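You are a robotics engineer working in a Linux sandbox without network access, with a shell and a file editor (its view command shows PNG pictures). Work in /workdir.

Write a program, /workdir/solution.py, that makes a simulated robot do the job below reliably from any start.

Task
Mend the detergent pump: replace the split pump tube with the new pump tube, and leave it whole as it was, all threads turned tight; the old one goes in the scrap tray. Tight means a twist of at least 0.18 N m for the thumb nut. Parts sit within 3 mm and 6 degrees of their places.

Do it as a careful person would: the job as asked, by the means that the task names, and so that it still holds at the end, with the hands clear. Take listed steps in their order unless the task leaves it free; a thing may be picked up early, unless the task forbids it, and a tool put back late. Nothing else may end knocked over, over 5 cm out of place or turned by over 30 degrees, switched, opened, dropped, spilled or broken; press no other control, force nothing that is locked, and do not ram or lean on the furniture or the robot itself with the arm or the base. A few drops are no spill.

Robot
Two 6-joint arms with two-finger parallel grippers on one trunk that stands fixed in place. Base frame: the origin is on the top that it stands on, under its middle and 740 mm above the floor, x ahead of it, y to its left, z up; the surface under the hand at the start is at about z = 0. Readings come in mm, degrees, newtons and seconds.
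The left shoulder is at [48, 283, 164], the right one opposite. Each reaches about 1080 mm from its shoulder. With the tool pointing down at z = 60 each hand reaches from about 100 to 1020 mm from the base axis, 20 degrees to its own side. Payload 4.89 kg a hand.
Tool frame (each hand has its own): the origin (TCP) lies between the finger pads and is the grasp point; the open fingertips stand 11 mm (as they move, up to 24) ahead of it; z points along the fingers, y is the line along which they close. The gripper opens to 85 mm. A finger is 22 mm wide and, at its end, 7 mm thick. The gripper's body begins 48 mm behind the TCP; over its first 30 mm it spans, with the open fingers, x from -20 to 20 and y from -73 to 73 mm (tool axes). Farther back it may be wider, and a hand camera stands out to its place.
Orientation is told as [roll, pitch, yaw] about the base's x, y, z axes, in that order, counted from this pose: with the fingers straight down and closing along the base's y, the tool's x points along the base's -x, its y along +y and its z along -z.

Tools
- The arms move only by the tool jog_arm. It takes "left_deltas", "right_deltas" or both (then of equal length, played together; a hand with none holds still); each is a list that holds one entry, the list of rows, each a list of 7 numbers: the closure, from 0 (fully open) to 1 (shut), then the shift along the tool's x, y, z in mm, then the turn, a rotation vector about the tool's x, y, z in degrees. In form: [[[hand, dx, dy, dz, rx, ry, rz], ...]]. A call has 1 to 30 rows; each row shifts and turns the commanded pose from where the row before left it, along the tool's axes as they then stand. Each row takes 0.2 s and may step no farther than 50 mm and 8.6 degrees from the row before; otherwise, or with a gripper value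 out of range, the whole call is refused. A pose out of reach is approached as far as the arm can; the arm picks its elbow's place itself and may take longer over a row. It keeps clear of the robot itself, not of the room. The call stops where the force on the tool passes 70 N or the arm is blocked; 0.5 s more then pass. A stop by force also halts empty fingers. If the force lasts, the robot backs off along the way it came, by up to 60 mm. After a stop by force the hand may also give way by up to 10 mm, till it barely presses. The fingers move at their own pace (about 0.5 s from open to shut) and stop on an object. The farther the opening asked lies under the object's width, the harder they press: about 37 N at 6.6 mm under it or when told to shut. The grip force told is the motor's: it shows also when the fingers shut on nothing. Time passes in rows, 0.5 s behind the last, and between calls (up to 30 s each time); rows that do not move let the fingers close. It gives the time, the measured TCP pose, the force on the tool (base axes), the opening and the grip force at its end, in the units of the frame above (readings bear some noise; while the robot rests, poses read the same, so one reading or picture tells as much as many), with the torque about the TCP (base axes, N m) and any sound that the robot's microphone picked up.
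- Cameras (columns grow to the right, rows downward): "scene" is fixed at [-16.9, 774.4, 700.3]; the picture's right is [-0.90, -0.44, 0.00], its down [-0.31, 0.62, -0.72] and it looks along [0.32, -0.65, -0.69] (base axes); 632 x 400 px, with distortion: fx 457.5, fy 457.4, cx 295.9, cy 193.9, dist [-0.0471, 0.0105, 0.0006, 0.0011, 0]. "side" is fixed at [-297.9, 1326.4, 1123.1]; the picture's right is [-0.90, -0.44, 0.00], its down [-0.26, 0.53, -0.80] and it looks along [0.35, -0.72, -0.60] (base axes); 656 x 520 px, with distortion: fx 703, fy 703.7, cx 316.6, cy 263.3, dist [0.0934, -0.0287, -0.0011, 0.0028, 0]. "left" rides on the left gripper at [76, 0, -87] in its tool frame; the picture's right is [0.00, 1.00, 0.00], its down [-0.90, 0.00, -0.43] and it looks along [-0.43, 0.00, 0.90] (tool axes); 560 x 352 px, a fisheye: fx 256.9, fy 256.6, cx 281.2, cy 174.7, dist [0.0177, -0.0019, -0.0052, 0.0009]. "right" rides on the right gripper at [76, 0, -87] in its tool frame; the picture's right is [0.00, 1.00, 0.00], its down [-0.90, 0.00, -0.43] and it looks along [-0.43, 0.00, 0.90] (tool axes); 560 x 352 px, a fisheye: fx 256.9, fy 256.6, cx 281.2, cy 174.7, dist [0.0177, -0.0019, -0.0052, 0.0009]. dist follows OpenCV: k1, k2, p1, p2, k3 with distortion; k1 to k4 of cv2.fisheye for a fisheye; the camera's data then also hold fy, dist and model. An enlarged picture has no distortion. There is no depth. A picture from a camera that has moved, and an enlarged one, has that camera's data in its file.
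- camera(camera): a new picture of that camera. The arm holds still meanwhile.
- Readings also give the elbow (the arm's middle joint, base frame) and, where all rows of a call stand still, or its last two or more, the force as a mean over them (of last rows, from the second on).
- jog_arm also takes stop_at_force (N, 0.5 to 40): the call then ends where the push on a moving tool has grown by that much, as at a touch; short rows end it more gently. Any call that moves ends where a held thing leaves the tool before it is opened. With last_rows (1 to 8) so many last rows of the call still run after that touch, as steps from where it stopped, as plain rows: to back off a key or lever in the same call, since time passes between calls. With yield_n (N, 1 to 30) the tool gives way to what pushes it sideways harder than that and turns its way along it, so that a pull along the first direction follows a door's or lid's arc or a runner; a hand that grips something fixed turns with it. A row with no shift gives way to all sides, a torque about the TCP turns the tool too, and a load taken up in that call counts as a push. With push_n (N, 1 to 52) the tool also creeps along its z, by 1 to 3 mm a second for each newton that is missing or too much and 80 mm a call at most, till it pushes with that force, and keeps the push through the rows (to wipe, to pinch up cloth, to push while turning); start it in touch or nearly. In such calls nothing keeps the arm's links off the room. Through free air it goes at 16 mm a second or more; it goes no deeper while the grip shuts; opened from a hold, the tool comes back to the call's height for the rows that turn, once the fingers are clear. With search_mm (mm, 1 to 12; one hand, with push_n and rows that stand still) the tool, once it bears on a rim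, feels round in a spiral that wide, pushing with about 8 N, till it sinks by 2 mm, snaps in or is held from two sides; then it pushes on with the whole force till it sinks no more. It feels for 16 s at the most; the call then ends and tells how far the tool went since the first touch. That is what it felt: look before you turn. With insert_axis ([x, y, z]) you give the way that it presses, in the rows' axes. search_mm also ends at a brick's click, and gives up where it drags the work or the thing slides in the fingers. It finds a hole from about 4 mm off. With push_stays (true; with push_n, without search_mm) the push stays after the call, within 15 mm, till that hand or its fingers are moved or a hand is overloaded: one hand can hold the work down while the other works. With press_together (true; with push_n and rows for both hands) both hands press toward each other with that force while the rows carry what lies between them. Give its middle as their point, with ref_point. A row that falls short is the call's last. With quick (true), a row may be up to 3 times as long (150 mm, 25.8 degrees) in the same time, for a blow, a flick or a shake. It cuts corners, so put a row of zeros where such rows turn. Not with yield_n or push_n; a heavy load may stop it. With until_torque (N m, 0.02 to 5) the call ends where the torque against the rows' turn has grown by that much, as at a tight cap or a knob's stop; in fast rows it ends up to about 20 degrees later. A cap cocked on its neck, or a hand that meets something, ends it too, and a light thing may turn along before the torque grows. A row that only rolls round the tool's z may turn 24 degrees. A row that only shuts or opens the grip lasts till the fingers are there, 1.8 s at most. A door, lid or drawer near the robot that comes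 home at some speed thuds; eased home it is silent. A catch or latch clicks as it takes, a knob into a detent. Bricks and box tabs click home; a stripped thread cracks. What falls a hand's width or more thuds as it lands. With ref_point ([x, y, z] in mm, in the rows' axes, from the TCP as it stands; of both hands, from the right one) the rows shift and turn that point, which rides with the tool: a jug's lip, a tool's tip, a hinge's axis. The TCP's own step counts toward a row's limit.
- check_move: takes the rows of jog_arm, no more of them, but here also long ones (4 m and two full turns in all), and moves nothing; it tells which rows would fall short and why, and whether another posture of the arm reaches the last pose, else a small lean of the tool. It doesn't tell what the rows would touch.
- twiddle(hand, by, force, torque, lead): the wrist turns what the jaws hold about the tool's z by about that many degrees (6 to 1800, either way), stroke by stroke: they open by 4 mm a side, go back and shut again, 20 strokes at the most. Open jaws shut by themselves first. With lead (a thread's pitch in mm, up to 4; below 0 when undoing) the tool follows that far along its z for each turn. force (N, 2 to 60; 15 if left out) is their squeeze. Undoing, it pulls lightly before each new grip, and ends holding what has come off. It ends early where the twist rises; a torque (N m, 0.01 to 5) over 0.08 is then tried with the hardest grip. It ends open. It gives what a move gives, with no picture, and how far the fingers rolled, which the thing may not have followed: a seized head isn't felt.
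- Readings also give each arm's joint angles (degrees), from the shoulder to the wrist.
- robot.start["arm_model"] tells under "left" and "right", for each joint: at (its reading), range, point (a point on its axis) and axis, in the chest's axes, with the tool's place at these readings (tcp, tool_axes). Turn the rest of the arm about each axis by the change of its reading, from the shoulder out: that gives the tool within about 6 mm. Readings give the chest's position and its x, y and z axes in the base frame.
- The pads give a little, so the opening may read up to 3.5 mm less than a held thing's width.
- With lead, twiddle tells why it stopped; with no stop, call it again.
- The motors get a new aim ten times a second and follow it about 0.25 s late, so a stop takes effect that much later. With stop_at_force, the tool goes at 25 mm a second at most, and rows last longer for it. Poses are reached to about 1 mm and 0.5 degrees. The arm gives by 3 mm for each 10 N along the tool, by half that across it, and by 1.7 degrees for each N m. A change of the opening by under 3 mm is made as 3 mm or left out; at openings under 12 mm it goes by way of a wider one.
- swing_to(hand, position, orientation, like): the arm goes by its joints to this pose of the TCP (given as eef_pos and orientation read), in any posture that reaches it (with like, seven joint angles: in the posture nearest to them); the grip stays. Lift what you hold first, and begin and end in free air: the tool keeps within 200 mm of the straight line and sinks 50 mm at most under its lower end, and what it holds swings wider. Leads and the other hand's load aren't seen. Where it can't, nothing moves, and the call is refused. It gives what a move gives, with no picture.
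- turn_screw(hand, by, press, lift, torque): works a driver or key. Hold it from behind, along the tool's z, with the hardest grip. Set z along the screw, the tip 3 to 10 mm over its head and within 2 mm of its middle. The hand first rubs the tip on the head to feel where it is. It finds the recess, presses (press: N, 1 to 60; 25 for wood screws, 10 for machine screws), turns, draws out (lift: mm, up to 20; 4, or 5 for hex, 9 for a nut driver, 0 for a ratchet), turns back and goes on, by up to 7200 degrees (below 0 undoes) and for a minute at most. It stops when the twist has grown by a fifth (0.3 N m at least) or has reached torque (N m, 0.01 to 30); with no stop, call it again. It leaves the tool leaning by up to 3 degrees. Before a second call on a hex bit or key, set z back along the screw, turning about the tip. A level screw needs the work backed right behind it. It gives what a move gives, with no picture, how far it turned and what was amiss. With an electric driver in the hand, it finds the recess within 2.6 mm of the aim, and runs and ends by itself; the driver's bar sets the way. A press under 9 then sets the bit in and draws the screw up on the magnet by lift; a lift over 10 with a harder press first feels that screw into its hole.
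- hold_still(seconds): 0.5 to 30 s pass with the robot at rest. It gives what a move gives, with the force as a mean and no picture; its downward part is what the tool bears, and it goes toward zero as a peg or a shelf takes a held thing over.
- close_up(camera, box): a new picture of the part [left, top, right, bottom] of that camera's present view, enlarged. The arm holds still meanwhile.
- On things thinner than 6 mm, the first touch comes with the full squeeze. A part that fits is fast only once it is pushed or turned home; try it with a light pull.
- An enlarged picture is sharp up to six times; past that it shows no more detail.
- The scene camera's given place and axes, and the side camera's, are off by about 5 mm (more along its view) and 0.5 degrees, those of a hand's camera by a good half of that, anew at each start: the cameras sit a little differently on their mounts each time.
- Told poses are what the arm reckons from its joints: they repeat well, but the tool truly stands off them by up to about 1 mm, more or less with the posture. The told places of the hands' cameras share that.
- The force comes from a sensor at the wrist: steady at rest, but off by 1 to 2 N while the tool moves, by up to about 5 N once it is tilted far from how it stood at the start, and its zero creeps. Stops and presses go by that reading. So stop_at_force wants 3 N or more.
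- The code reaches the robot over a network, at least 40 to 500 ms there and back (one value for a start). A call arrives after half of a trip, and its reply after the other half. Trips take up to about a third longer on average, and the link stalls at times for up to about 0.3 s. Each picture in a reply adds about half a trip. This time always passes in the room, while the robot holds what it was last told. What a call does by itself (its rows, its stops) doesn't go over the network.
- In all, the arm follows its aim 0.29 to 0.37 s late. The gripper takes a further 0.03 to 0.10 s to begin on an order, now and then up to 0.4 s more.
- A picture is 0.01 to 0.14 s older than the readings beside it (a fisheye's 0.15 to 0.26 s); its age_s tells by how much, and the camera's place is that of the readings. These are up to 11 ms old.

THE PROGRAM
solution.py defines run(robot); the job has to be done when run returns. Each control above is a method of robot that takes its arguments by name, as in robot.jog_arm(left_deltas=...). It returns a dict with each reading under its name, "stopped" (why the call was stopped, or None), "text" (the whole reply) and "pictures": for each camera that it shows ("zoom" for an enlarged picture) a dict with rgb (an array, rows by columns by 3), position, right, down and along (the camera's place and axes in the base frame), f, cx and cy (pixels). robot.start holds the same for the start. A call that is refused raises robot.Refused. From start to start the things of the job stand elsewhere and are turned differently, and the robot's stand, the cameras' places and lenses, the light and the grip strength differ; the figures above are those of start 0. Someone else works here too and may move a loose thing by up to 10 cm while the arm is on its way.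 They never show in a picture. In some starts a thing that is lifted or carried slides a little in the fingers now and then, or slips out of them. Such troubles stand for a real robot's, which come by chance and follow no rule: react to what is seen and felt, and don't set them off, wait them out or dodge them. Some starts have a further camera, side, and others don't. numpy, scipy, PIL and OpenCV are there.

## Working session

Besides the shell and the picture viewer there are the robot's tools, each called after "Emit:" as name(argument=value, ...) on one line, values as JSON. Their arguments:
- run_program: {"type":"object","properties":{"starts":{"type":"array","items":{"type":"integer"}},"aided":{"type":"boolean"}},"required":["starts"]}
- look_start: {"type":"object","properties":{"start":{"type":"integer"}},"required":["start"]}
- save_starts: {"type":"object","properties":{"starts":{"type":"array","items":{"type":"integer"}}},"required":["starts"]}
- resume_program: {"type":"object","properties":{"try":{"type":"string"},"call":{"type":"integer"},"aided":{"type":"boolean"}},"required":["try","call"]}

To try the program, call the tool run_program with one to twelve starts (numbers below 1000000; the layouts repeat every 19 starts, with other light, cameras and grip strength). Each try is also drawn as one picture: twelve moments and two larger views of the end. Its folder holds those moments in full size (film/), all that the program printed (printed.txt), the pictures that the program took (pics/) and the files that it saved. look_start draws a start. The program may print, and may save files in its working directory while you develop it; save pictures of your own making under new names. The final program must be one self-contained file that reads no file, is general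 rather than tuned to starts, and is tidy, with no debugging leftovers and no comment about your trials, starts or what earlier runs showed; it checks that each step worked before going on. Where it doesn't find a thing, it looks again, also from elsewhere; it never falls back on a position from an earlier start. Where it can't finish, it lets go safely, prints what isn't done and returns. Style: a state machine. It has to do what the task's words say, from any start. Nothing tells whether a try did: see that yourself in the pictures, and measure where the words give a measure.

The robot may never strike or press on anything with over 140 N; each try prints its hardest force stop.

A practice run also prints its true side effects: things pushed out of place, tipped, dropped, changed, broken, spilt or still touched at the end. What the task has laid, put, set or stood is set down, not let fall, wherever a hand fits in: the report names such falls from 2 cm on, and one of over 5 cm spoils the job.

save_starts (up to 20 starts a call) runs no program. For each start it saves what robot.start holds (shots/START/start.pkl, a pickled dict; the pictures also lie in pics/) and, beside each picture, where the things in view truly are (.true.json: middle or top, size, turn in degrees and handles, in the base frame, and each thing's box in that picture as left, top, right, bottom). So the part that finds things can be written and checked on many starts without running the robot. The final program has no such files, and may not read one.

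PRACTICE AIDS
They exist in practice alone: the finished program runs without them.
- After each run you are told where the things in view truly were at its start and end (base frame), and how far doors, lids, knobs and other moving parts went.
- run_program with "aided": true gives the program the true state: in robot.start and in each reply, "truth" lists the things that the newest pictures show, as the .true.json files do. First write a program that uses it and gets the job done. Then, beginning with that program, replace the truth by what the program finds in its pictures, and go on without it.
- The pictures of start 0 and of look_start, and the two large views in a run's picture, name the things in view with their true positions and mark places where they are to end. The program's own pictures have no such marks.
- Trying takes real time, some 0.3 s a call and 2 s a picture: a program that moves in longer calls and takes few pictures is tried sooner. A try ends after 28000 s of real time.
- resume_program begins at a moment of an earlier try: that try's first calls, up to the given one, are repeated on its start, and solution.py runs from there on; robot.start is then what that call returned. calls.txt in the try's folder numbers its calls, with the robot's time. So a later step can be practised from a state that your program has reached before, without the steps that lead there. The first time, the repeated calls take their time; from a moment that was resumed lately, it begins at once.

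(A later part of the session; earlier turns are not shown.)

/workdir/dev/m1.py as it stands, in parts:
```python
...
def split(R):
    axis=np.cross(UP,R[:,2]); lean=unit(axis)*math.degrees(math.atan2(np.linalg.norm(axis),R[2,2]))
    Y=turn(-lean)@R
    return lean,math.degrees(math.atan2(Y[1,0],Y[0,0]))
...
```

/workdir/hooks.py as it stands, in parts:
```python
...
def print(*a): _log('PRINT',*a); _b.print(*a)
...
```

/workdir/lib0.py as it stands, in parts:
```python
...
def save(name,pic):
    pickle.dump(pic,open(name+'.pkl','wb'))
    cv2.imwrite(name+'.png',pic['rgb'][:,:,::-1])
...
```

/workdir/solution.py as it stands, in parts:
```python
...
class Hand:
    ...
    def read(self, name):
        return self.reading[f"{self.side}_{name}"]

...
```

View /workdir/runs/040_start126/film.png

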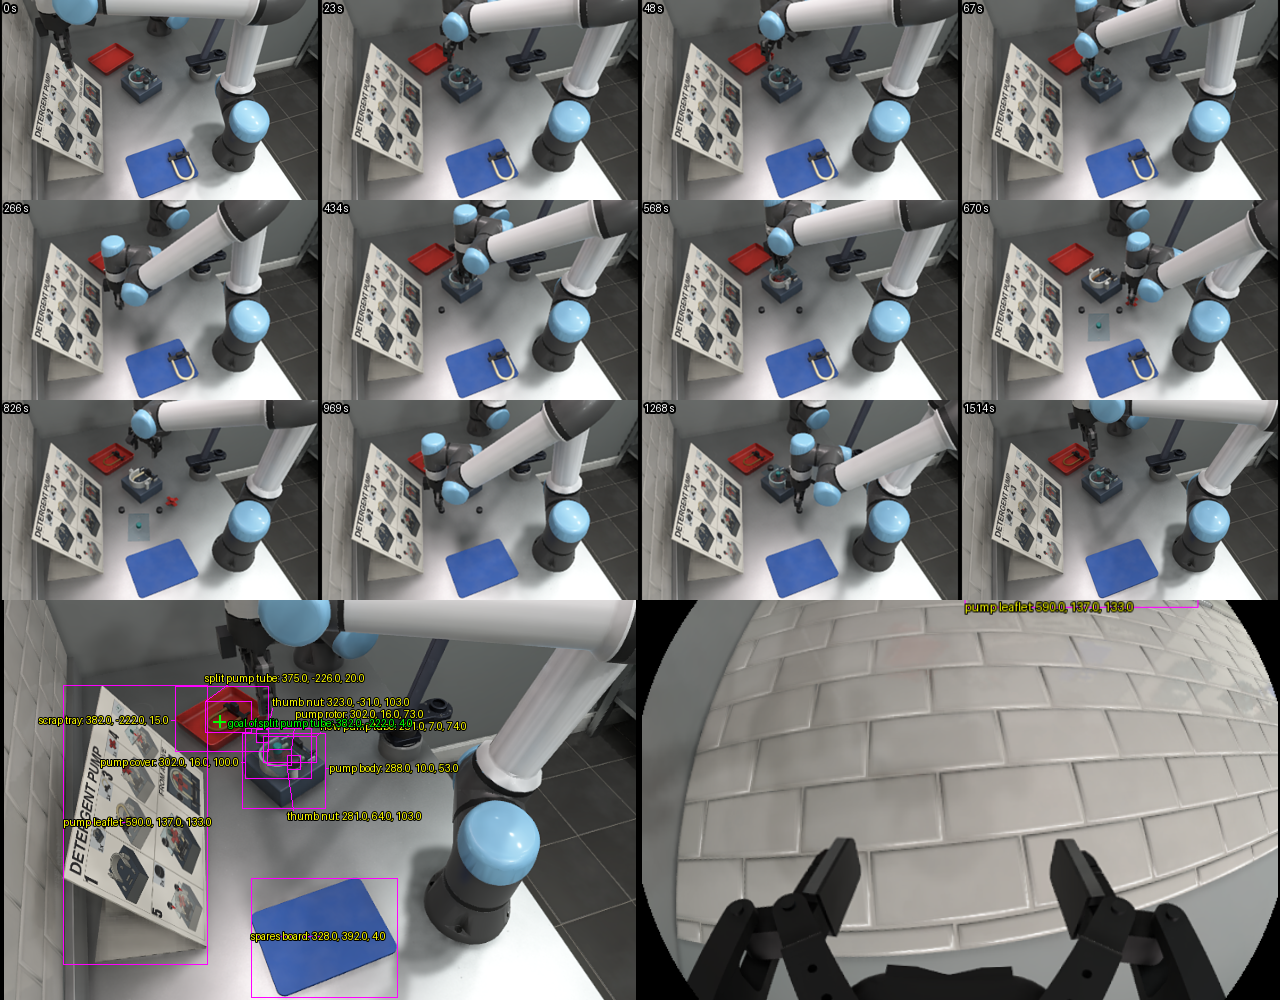

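```bash
cd /workdir && cat > chk040.py <<'E'
import numpy as np
# start: body, tube in pump, rotor, cover, nut, nut ; end: the same, then split tube and tray
D={
116:("328 63 53 -96;320 63 74 -96;343 61 73 -96;343 61 100 -96;348 113 103 0;338 9 103 0","324 65 53 -95;316 65 74 -95;339 63 73 -95;340 63 100 -95;344 115 103 0;335 12 103 0;335 -215 20 -97;343 -217 15 -97"),
117:("235 147 53 -139;230 154 74 -139;245 136 73 -139;245 136 100 -139;284 170 103 0;206 102 103 0","232 150 53 -140;227 156 74 -139;243 138 73 -139;242 137 100 -140;282 172 103 0;203 105 103 0;330 -153 20 68;322 -148 15 -112"),
118:("359 -92 53 -123;352 -87 74 -123;372 -100 73 -123;372 -100 100 -123;400 -56 103 0;344 -143 103 0","357 -90 53 -123;351 -86 74 -122;370 -98 73 -123;370 -99 100 -122;398 -55 103 0;342 -142 103 0;307 -280 20 -93;315 -282 15 -93"),
119:("319 -7 53 -96;311 -6 74 -96;334 -9 73 -96;334 -9 100 -96;340 43 103 0;329 -60 103 0","317 -7 53 -96;309 -6 74 -96;332 -9 73 -96;333 -9 100 -96;338 43 103 0;327 -61 103 0;332 -188 20 -85;340 -188 15 -85"),
120:("329 114 53 -100;321 116 74 -100;344 112 73 -100;344 112 100 -100;353 163 103 0;335 60 103 0","326 115 53 -99;318 116 74 -99;340 113 73 -99;342 112 100 -99;349 165 103 0;333 62 103 0;290 -242 20 -80;299 -241 15 -80"),
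121:("261 111 53 -90;252 111 74 -90;276 111 73 -90;276 111 100 -90;276 163 103 0;276 59 103 0","256 113 53 -91;248 113 74 -91;271 113 73 -90;272 112 100 -91;272 165 103 0;271 61 103 0;327 -209 20 -116;334 -213 15 -116"),
122:("357 39 53 -113;349 43 74 -113;370 34 73 -113;370 34 100 -113;390 82 103 0;350 -14 103 0","354 42 53 -113;346 45 74 -113;368 35 73 -113;368 35 100 -113;388 84 103 0;347 -12 103 0;310 -229 20 -95;320 -231 15 -94"),
123:("261 145 53 -97;253 146 74 -97;276 143 73 -97;276 143 100 -97;282 195 103 0;270 91 103 0","255 147 53 -95;247 147 74 -95;270 145 73 -95;271 144 100 -95;275 197 103 0;266 94 103 0;315 -144 20 -81;324 -144 15 -81"),
124:("258 -44 53 -62;250 -48 74 -62;271 -37 73 -62;271 -37 100 -62;247 10 103 0;295 -83 103 0","256 -42 53 -62;249 -46 74 -62;270 -35 73 -62;269 -35 100 -62;245 11 103 0;294 -81 103 0;309 -276 20 -61;316 -272 15 -61"),
125:("359 1 53 -113;351 5 74 -113;373 -4 73 -113;373 -4 100 -113;393 44 103 0;353 -53 103 0","356 4 53 -112;349 7 74 -112;370 -1 73 -112;371 -2 100 -112;390 47 103 0;351 -50 103 0;312 -225 20 -118;319 -229 15 -118"),
126:("291 10 53 -67;283 6 74 -67;304 15 73 -67;304 15 100 -67;284 63 103 0;325 -32 103 0","288 10 53 -66;281 7 74 -67;302 16 73 -66;302 16 100 -67;281 64 103 0;323 -31 103 0;375 -226 20 -62;382 -222 15 -61"),
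127:("313 8 53 -111;305 11 74 -111;327 3 73 -111;327 3 100 -111;346 51 103 0;308 -46 103 0","309 9 53 -112;301 12 74 -112;323 4 73 -112;323 4 100 -112;343 52 103 0;304 -44 103 0;310 -188 20 -80;318 -188 15 -80"),
}
def P(s): return np.array([r.split() for r in s.split(';')],float)
def rel(A):
    a=np.radians(A[0,3]); R=np.array([[np.cos(a),np.sin(a),0],[-np.sin(a),np.cos(a),0],[0,0,1]])
    return (A[1:6,:3]-A[0,:3])@R.T, A[1:4,3]-A[0,3]
for k,(a,b) in D.items():
    A,B=P(a),P(b); (p,y),(q,z)=rel(A),rel(B)
    print(k,'worst seat %.1f mm %.0f deg'%(np.linalg.norm(p-q,axis=1).max(),abs(y-z).max()),'pump drift %.1f'%np.linalg.norm(A[0,:3]-B[0,:3]),'old tube from tray middle %.0f'%np.linalg.norm(B[6,:2]-B[7,:2]))
E
python3 chk040.py; cmp solution.py runs/040_start127/solution.py && echo same; ls runs/040_start127/pics | grep png | tr '\n' ' '; echo; grep -n "camera\|twiddle" runs/040_start127/calls.txt | head -40; echo; grep -n "camera\|twiddle" runs/040_start126/calls.txt | head -50
```

```text
116 worst seat 1.0 mm 0 deg pump drift 4.5 old tube from tray middle 8
117 worst seat 1.8 mm 1 deg pump drift 4.2 old tube from tray middle 9
118 worst seat 1.4 mm 1 deg pump drift 2.8 old tube from tray middle 8
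119 worst seat 1.0 mm 0 deg pump drift 2.0 old tube from tray middle 8
120 worst seat 1.6 mm 0 deg pump drift 3.2 old tube from tray middle 9
121 worst seat 1.2 mm 1 deg pump drift 5.4 old tube from tray middle 8
122 worst seat 2.2 mm 0 deg pump drift 4.2 old tube from tray middle 10
123 worst seat 1.8 mm 0 deg pump drift 6.3 old tube from tray middle 9
124 worst seat 1.0 mm 0 deg pump drift 2.8 old tube from tray middle 8
125 worst seat 1.5 mm 0 deg pump drift 4.2 old tube from tray middle 8
126 worst seat 1.5 mm 1 deg pump drift 3.0 old tube from tray middle 8
127 worst seat 1.3 mm 0 deg pump drift 4.1 old tube from tray middle 8
same
000_left.png 000_right.png 000_scene.png 000_side.png 005_left.png 008_left.png 010_left.png 013_zoom.png 015_zoom.png 018_zoom.png 020_zoom.png 023_zoom.png 025_zoom.png 028_zoom.png 031_zoom.png 045_zoom.png 054_zoom.png 057_zoom.png 077_zoom.png 085_zoom.png 088_zoom.png 097_zoom.png 106_zoom.png 110_zoom.png 122_zoom.png 131_zoom.png 135_zoom.png 141_zoom.png 145_zoom.png 152_zoom.png 154_zoom.png 156_zoom.png 158_zoom.png 163_zoom.png 169_zoom.png 177_zoom.png 182_zoom.png 189_zoom.png 191_zoom.png 192_zoom.png 202_zoom.png 204_zoom.png 206_zoom.png 208_zoom.png 212_zoom.png 225_zoom.png 227_zoom.png 228_zoom.png 237_zoom.png 239_zoom.png 241_zoom.png 244_zoom.png 248_zoom.png 260_zoom.png 262_zoom.png 263_zoom.png 272_zoom.png 274_zoom.png 276_zoom.png 278_zoom.png 282_zoom.png 297_zoom.png 299_zoom.png 301_left.png 303_left.png 305_left.png 307_zoom.png 309_zoom.png 315_zoom.png 328_zoom.png 330_zoom.png 331_zoom.png 339_zoom.png 354_zoom.png 356_zoom.png 359_zoom.png 361_zoom.png 365_zoom.png 371_zoom.png 373_zoom.png 374_zoom.png 382_zoom.png 396_zoom.png 398_zoom.png 400_zoom.png 402_zoom.png 404_zoom.png 
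4:4 8.8 s camera
6:6 12.1 s camera
8:8 15.2 s camera
29:29 117.3 s twiddle
30:30 191.2 s twiddle
31:31 236.4 s twiddle
56:56 340.1 s twiddle
57:57 415.5 s twiddle
58:58 460.0 s twiddle
275:275 838.6 s camera
277:277 840.7 s camera
279:279 842.8 s camera
315:315 962.7 s twiddle
316:316 1022.7 s twiddle
317:317 1058.1 s twiddle
355:355 1180.7 s twiddle
356:356 1243.7 s twiddle
357:357 1277.6 s twiddle

4:4 9.6 s camera
6:6 13.3 s camera
8:8 16.9 s camera
35:35 131.8 s twiddle
36:36 194.0 s twiddle
37:37 252.9 s twiddle
62:62 359.8 s twiddle
63:63 434.1 s twiddle
64:64 480.3 s twiddle
127:127 590.1 s camera
129:129 592.6 s camera
131:131 595.1 s camera
341:341 1000.9 s camera
343:343 1003.6 s camera
345:345 1006.1 s camera
385:385 1139.2 s twiddle
386:386 1200.4 s twiddle
387:387 1234.2 s twiddle
438:438 1385.5 s twiddle
439:439 1445.9 s twiddle
440:440 1479.4 s twiddle
```

```bash
cd /workdir && ls runs/040_start126/pics | grep png | tr '\n' ' ' | cut -c700-; python3 - <<'E'
from PIL import Image,ImageDraw
import glob,os
rows=[]
for r in (127,126):
    fs=sorted(glob.glob(f'runs/040_start{r}/pics/*.png'))
    i=[k for k,f in enumerate(fs) if 'left' in f][-3]
    rows.append(fs[i-4:i-1]+fs[i+1:i+2]+fs[i+3:i+4])
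W=Image.new('RGB',(5*300,2*300))
for y,row in enumerate(rows):
    for x,f in enumerate(row):
        im=Image.open(f).convert('RGB'); im.thumbnail((300,300)); ImageDraw.Draw(im).text((4,4),f[14:17]+' '+os.path.basename(f),fill=(255,255,0)); W.paste(im,(x*300,y*300))
W.save('missed_nut.png')
E
```

```text
.png 278_zoom.png 281_zoom.png 283_zoom.png 285_zoom.png 289_zoom.png 295_zoom.png 297_zoom.png 298_zoom.png 313_zoom.png 315_zoom.png 317_zoom.png 319_zoom.png 323_zoom.png 330_zoom.png 332_zoom.png 333_zoom.png 343_zoom.png 345_zoom.png 347_zoom.png 349_zoom.png 354_zoom.png 368_zoom.png 370_zoom.png 372_left.png 374_left.png 376_left.png 378_zoom.png 380_zoom.png 385_zoom.png 397_zoom.png 399_zoom.png 400_zoom.png 408_zoom.png 428_zoom.png 430_zoom.png 432_zoom.png 434_zoom.png 439_zoom.png 451_zoom.png 453_zoom.png 454_zoom.png 464_zoom.png 484_zoom.png 486_zoom.png 488_zoom.png 490_zoom.png 492_zoom.png 
```

View /workdir/missed_nut.png

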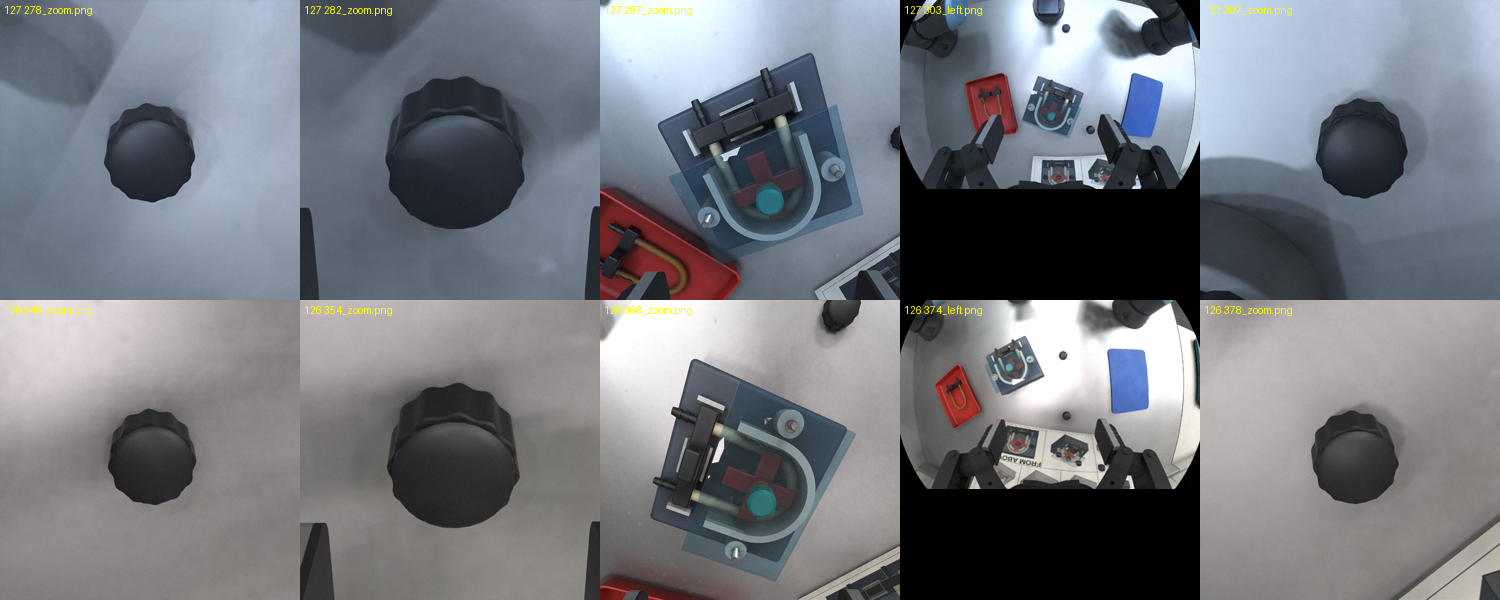

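Emit:
run_program(starts=[128,129,130,131,132,133,134])

```text
start 128: the program ran to its end; ended at 1275 s after 352 calls; force stops 0; side effects: none; picture: runs/041_start128/film.png
truly, at the start (base frame, mm): pump body middle [248.0, -12.0, 53.0], turned -122.0 degrees; new pump tube middle [291.0, 364.0, 24.0], turned 6.0 degrees; pump rotor middle [261.0, -20.0, 73.0], turned -122.0 degrees; pump cover middle [261.0, -20.0, 100.0], turned -122.0 degrees; thumb nut middle [289.0, 24.0, 103.0], turned -122.0 degrees; thumb nut middle [233.0, -64.0, 103.0], turned -122.0 degrees; split pump tube middle [241.0, -8.0, 74.0], turned -122.0 degrees; scrap top [398.0, -242.0, 4.0], turned -120.0 degrees; pump leaflet middle [591.0, 133.0, 133.0], turned -92.0 degrees; scrap tray middle [398.0, -242.0, 15.0], turned -120.0 degrees
truly, at the end (base frame, mm): pump body middle [246.0, -12.0, 53.0], turned -122.0 degrees; new pump tube middle [239.0, -7.0, 74.0], turned -122.0 degrees; pump rotor middle [258.0, -20.0, 73.0], turned -122.0 degrees; pump cover middle [259.0, -21.0, 100.0], turned -122.0 degrees; thumb nut middle [286.0, 24.0, 103.0], turned 162.0 degrees; thumb nut middle [230.0, -64.0, 103.0], turned -149.0 degrees; split pump tube middle [391.0, -237.0, 20.0], turned -120.0 degrees; scrap top [398.0, -242.0, 4.0], turned -120.0 degrees; pump leaflet middle [591.0, 133.0, 133.0], turned -92.0 degrees; spares board middle [323.0, 346.0, 4.0], turned -102.0 degrees

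start 129: the program ran to its end; ended at 1373 s after 357 calls; force stops 0; side effects: none; picture: runs/041_start129/film.png
truly, at the start (base frame, mm): pump body middle [307.0, 92.0, 53.0], turned -113.0 degrees; new pump tube middle [241.0, 419.0, 24.0], turned -36.0 degrees; pump rotor middle [321.0, 86.0, 73.0], turned -113.0 degrees; pump cover middle [321.0, 86.0, 100.0], turned -113.0 degrees; thumb nut middle [341.0, 134.0, 103.0], turned -113.0 degrees; thumb nut middle [301.0, 38.0, 103.0], turned -113.0 degrees; split pump tube middle [299.0, 96.0, 74.0], turned -113.0 degrees; scrap top [323.0, -205.0, 4.0], turned -65.0 degrees; pump leaflet middle [599.0, 17.0, 133.0], turned -99.0 degrees; spares board middle [326.0, 369.0, 4.0], turned -89.0 degrees; scrap tray middle [323.0, -205.0, 15.0], turned -65.0 degrees
truly, at the end (base frame, mm): pump body middle [303.0, 94.0, 53.0], turned -113.0 degrees; new pump tube middle [295.0, 97.0, 74.0], turned -113.0 degrees; pump rotor middle [317.0, 88.0, 73.0], turned -113.0 degrees; pump cover middle [318.0, 88.0, 100.0], turned -113.0 degrees; thumb nut middle [338.0, 136.0, 103.0], turned -84.0 degrees; thumb nut middle [297.0, 41.0, 103.0], turned -134.0 degrees; split pump tube middle [314.0, -207.0, 20.0], turned -65.0 degrees; scrap top [323.0, -205.0, 4.0], turned -65.0 degrees; pump leaflet middle [599.0, 17.0, 133.0], turned -99.0 degrees; spares board middle [326.0, 369.0, 4.0], turned -89.0 degrees; scrap tray middle [323.0, -205.0, 15.0], turned -65.0 degrees

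start 130: the program ran to its end; ended at 1462 s after 393 calls; force stops 0; side effects: none; picture: runs/041_start130/film.png
truly, at the start (base frame, mm): pump body middle [326.0, 71.0, 53.0], turned -103.0 degrees; new pump tube middle [295.0, 368.0, 24.0], turned -173.0 degrees; pump rotor middle [341.0, 67.0, 73.0], turned -103.0 degrees; pump cover middle [341.0, 67.0, 100.0], turned -103.0 degrees; thumb nut middle [353.0, 118.0, 103.0], turned -103.0 degrees; thumb nut middle [329.0, 17.0, 103.0], turned -103.0 degrees; split pump tube middle [318.0, 73.0, 74.0], turned -103.0 degrees; scrap top [341.0, -237.0, 4.0], turned -98.0 degrees; pump leaflet middle [609.0, 71.0, 133.0], turned -92.0 degrees; spares board middle [328.0, 358.0, 4.0], turned -78.0 degrees; scrap tray middle [341.0, -237.0, 15.0], turned -98.0 degrees
truly, at the end (base frame, mm): pump body middle [323.0, 73.0, 53.0], turned -102.0 degrees; new pump tube middle [315.0, 75.0, 74.0], turned -102.0 degrees; pump rotor middle [337.0, 70.0, 73.0], turned -102.0 degrees; pump cover middle [338.0, 68.0, 100.0], turned -102.0 degrees; thumb nut middle [348.0, 120.0, 103.0], turned -116.0 degrees; thumb nut middle [327.0, 19.0, 103.0], turned -32.0 degrees; split pump tube middle [332.0, -235.0, 20.0], turned -98.0 degrees; scrap top [341.0, -237.0, 4.0], turned -98.0 degrees; pump leaflet middle [609.0, 71.0, 133.0], turned -92.0 degrees; spares board middle [328.0, 358.0, 4.0], turned -78.0 degrees
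Trouble in set_aside (new tube): it slipped out of the fingers

start 131: the program ran to its end; ended at 1294 s after 349 calls; force stops 0; side effects: none; picture: runs/041_start131/film.png
truly, at the start (base frame, mm): pump body middle [293.0, 140.0, 53.0], turned -107.0 degrees; new pump tube middle [329.0, 449.0, 22.0], turned -155.0 degrees; pump rotor middle [308.0, 135.0, 73.0], turned -107.0 degrees; pump cover middle [308.0, 135.0, 100.0], turned -107.0 degrees; thumb nut middle [323.0, 185.0, 103.0], turned -107.0 degrees; thumb nut middle [293.0, 86.0, 103.0], turned -107.0 degrees; split pump tube middle [285.0, 142.0, 74.0], turned -107.0 degrees; scrap top [339.0, -195.0, 4.0], turned -68.0 degrees; pump leaflet middle [597.0, 102.0, 133.0], turned -87.0 degrees; spares board middle [326.0, 355.0, 4.0], turned -88.0 degrees; scrap tray middle [339.0, -195.0, 15.0], turned -68.0 degrees
truly, at the end (base frame, mm): pump body middle [289.0, 141.0, 53.0], turned -108.0 degrees; new pump tube middle [281.0, 143.0, 74.0], turned -107.0 degrees; pump rotor middle [303.0, 137.0, 73.0], turned -108.0 degrees; pump cover middle [304.0, 136.0, 100.0], turned -108.0 degrees; thumb nut middle [319.0, 186.0, 103.0], turned -109.0 degrees; thumb nut middle [288.0, 87.0, 103.0], turned -49.0 degrees; split pump tube middle [330.0, -199.0, 20.0], turned -68.0 degrees; scrap top [339.0, -195.0, 4.0], turned -68.0 degrees; pump leaflet middle [597.0, 102.0, 133.0], turned -87.0 degrees; spares board middle [326.0, 355.0, 4.0], turned -88.0 degrees; scrap tray middle [339.0, -195.0, 15.0], turned -68.0 degrees

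start 132: the program ran to its end; ended at 1279 s after 346 calls; force stops 0; side effects: none; picture: runs/041_start132/film.png
truly, at the start (base frame, mm): pump body middle [298.0, 0.0, 53.0], turned -104.0 degrees; new pump tube middle [209.0, 411.0, 24.0], turned -17.0 degrees; pump rotor middle [313.0, -4.0, 73.0], turned -104.0 degrees; pump cover middle [313.0, -4.0, 100.0], turned -104.0 degrees; thumb nut middle [325.0, 47.0, 103.0], turned -104.0 degrees; thumb nut middle [300.0, -54.0, 103.0], turned -104.0 degrees; split pump tube middle [290.0, 2.0, 74.0], turned -104.0 degrees; scrap top [354.0, -198.0, 4.0], turned -96.0 degrees; pump leaflet middle [538.0, 146.0, 133.0], turned -84.0 degrees; scrap tray middle [354.0, -198.0, 15.0], turned -96.0 degrees; spares board middle [284.0, 338.0, 4.0], turned -85.0 degrees
truly, at the end (base frame, mm): pump body middle [295.0, 1.0, 53.0], turned -104.0 degrees; new pump tube middle [287.0, 3.0, 74.0], turned -104.0 degrees; pump rotor middle [310.0, -3.0, 73.0], turned -104.0 degrees; pump cover middle [310.0, -3.0, 100.0], turned -103.0 degrees; thumb nut middle [322.0, 48.0, 103.0], turned 174.0 degrees; thumb nut middle [297.0, -53.0, 103.0], turned -109.0 degrees; split pump tube middle [345.0, -198.0, 20.0], turned -96.0 degrees; scrap top [354.0, -198.0, 4.0], turned -96.0 degrees; pump leaflet middle [538.0, 146.0, 133.0], turned -84.0 degrees; spares board middle [284.0, 338.0, 4.0], turned -85.0 degrees; scrap tray middle [354.0, -198.0, 15.0], turned -96.0 degrees

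start 133: the program ran to its end; ended at 1415 s after 360 calls; force stops 0; side effects: none; picture: runs/041_start133/film.png
truly, at the start (base frame, mm): pump body middle [334.0, 22.0, 53.0], turned -40.0 degrees; new pump tube middle [286.0, 444.0, 22.0], turned 59.0 degrees; pump rotor middle [344.0, 34.0, 73.0], turned -40.0 degrees; pump cover middle [344.0, 34.0, 100.0], turned -40.0 degrees; thumb nut middle [304.0, 67.0, 103.0], turned -40.0 degrees; thumb nut middle [384.0, 0.0, 103.0], turned -40.0 degrees; split pump tube middle [329.0, 16.0, 74.0], turned -40.0 degrees; scrap top [326.0, -208.0, 4.0], turned -83.0 degrees; pump leaflet middle [599.0, 114.0, 133.0], turned -92.0 degrees; spares board middle [329.0, 355.0, 4.0], turned -82.0 degrees; scrap tray middle [326.0, -208.0, 15.0], turned -83.0 degrees
truly, at the end (base frame, mm): pump body middle [332.0, 25.0, 53.0], turned -41.0 degrees; new pump tube middle [326.0, 18.0, 74.0], turned -41.0 degrees; pump rotor middle [341.0, 36.0, 73.0], turned -41.0 degrees; pump cover middle [342.0, 36.0, 100.0], turned -41.0 degrees; thumb nut middle [302.0, 70.0, 103.0], turned -54.0 degrees; thumb nut middle [381.0, 2.0, 103.0], turned -34.0 degrees; split pump tube middle [318.0, -210.0, 20.0], turned -84.0 degrees; scrap top [326.0, -208.0, 4.0], turned -83.0 degrees; pump leaflet middle [599.0, 114.0, 133.0], turned -92.0 degrees; spares board middle [329.0, 355.0, 4.0], turned -82.0 degrees; scrap tray middle [326.0, -208.0, 15.0], turned -83.0 degrees

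start 134: the program ran to its end; ended at 1433 s after 423 calls; force stops 0; side effects: none; picture: runs/041_start134/film.png
truly, at the start (base frame, mm): pump body middle [340.0, 33.0, 53.0], turned -117.0 degrees; new pump tube middle [320.0, 354.0, 24.0], turned 104.0 degrees; pump rotor middle [354.0, 26.0, 73.0], turned -117.0 degrees; pump cover middle [354.0, 26.0, 100.0], turned -117.0 degrees; thumb nut middle [377.0, 72.0, 103.0], turned -117.0 degrees; thumb nut middle [330.0, -21.0, 103.0], turned -117.0 degrees; split pump tube middle [333.0, 37.0, 74.0], turned -117.0 degrees; scrap top [384.0, -215.0, 4.0], turned -75.0 degrees; pump leaflet middle [593.0, 177.0, 133.0], turned -84.0 degrees; scrap tray middle [384.0, -215.0, 15.0], turned -75.0 degrees; spares board middle [322.0, 329.0, 4.0], turned -81.0 degrees
truly, at the end (base frame, mm): pump body middle [337.0, 33.0, 53.0], turned -117.0 degrees; new pump tube middle [330.0, 37.0, 74.0], turned -117.0 degrees; pump rotor middle [351.0, 27.0, 73.0], turned -117.0 degrees; pump cover middle [351.0, 26.0, 100.0], turned -117.0 degrees; thumb nut middle [374.0, 73.0, 103.0], turned -26.0 degrees; thumb nut middle [327.0, -20.0, 103.0], turned -134.0 degrees; split pump tube middle [375.0, -217.0, 20.0], turned -75.0 degrees; scrap top [384.0, -215.0, 4.0], turned -75.0 degrees; pump leaflet middle [593.0, 177.0, 133.0], turned -84.0 degrees; spares board middle [322.0, 322.0, 4.0], turned -80.0 degrees; scrap tray middle [384.0, -215.0, 15.0], turned -75.0 degrees
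Trouble in take (rotor): it has moved
Trouble in insert (second thumb nut): it slipped out of the fingers
```

```bash
cd /workdir && python3 - <<'E'
s=open('chk040.py').read()
D='''D={
128:("248 -12 53 -122;241 -8 74 -122;261 -20 73 -122;261 -20 100 -122;289 24 103 0;233 -64 103 0","246 -12 53 -122;239 -7 74 -122;258 -20 73 -122;259 -21 100 -122;286 24 103 0;230 -64 103 0;391 -237 20 0;398 -242 15 0"),
129:("307 92 53 -113;299 96 74 -113;321 86 73 -113;321 86 100 -113;341 134 103 0;301 38 103 0","303 94 53 -113;295 97 74 -113;317 88 73 -113;318 88 100 -113;338 136 103 0;297 41 103 0;314 -207 20 0;323 -205 15 0"),
130:("326 71 53 -103;318 73 74 -103;341 67 73 -103;341 67 100 -103;353 118 103 0;329 17 103 0","323 73 53 -102;315 75 74 -102;337 70 73 -102;338 68 100 -102;348 120 103 0;327 19 103 0;332 -235 20 0;341 -237 15 0"),
131:("293 140 53 -107;285 142 74 -107;308 135 73 -107;308 135 100 -107;323 185 103 0;293 86 103 0","289 141 53 -108;281 143 74 -107;303 137 73 -108;304 136 100 -108;319 186 103 0;288 87 103 0;330 -199 20 0;339 -195 15 0"),
132:("298 0 53 -104;290 2 74 -104;313 -4 73 -104;313 -4 100 -104;325 47 103 0;300 -54 103 0","295 1 53 -104;287 3 74 -104;310 -3 73 -104;310 -3 100 -103;322 48 103 0;297 -53 103 0;345 -198 20 0;354 -198 15 0"),
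133:("334 22 53 -40;329 16 74 -40;344 34 73 -40;344 34 100 -40;304 67 103 0;384 0 103 0","332 25 53 -41;326 18 74 -41;341 36 73 -41;342 36 100 -41;302 70 103 0;381 2 103 0;318 -210 20 0;326 -208 15 0"),
134:("340 33 53 -117;333 37 74 -117;354 26 73 -117;354 26 100 -117;377 72 103 0;330 -21 103 0","337 33 53 -117;330 37 74 -117;351 27 73 -117;351 26 100 -117;374 73 103 0;327 -20 103 0;375 -217 20 0;384 -215 15 0"),
}
'''
exec('import numpy as np\n'+D+s[s.index('def P'):])
E
cmp solution.py runs/041_start134/solution.py && echo same; cat runs/04[01]_*/printed.txt | sed 's/.*: //' | sort | uniq -c; grep -l slipped runs/04[01]_*/printed.txt | wc -l; grep -c "Not done" runs/04[01]_*/printed.txt | grep -v ":0"; grep -n "#" solution.py | head -20
```

```text
128 worst seat 1.0 mm 0 deg pump drift 2.0 old tube from tray middle 9
129 worst seat 1.0 mm 0 deg pump drift 4.5 old tube from tray middle 9
130 worst seat 1.3 mm 0 deg pump drift 3.6 old tube from tray middle 9
131 worst seat 1.6 mm 1 deg pump drift 4.1 old tube from tray middle 10
132 worst seat 0.0 mm 1 deg pump drift 3.2 old tube from tray middle 9
133 worst seat 1.5 mm 0 deg pump drift 3.6 old tube from tray middle 8
134 worst seat 1.0 mm 0 deg pump drift 3.0 old tube from tray middle 9
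same
      2 it has moved
      2 it is not between the fingers
      8 it slipped out of the fingers
6
20:# ------------------------------------------------------------------ geometry
80:# -------------------------------------------------------------------- shapes
82:# Weights on log RGB; each rises by 1 or more from the background into such a surface.
184:# -------------------------------------------------------------------- vision
188:# How far edges are sought in each round of a fit (mm).
338:# ---------------------------------------------------------------------- hand
515:# ----------------------------------------------------------------------- job
527:# Expected errors of a pose along and about its own axes (mm, degrees).
629:    # States
852:    # Seeing
982:    # Moving
```

View /workdir/runs/041_start134/film.png

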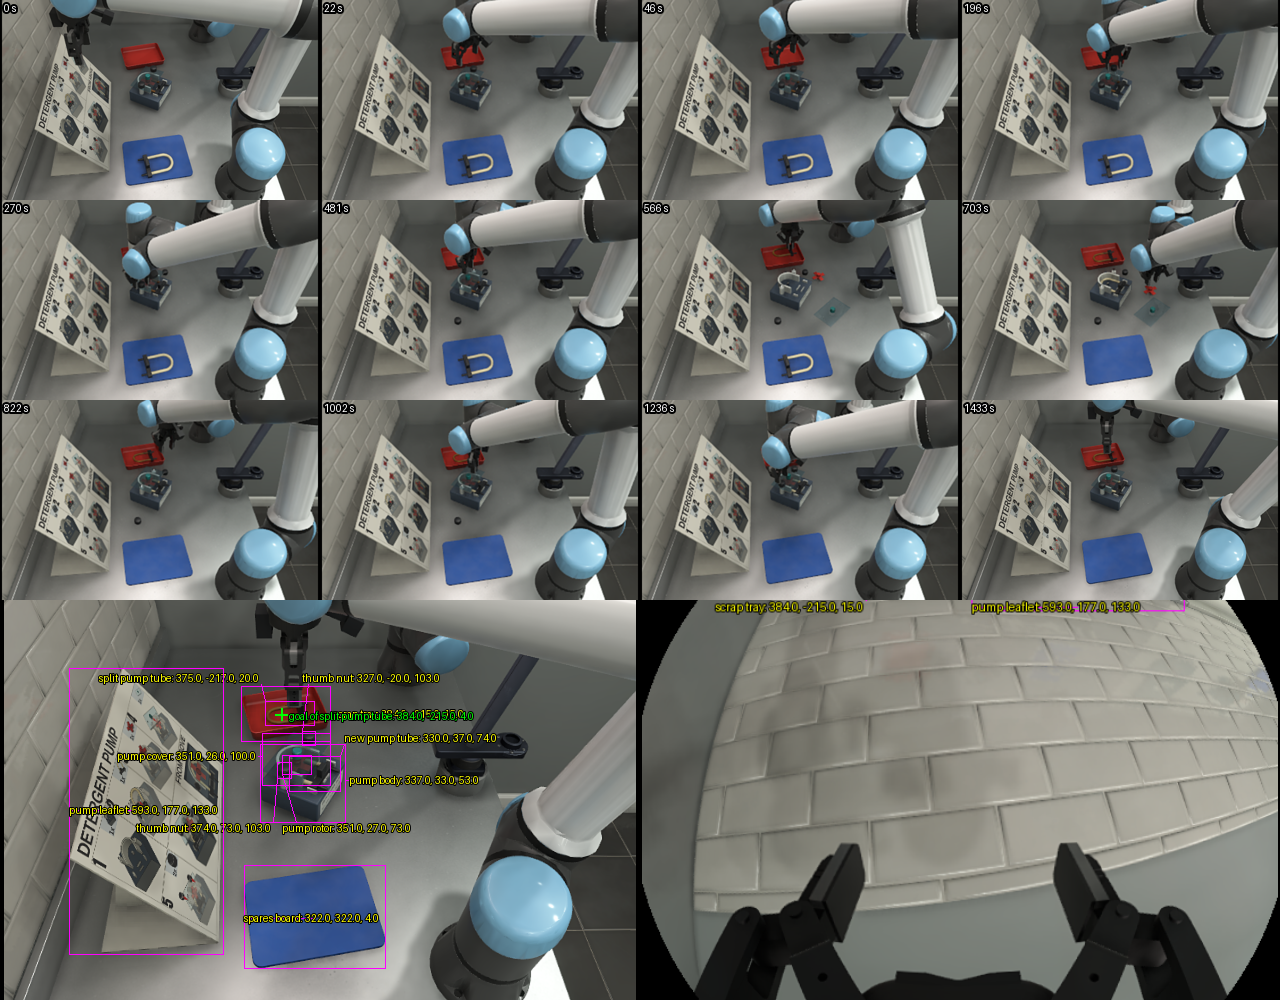

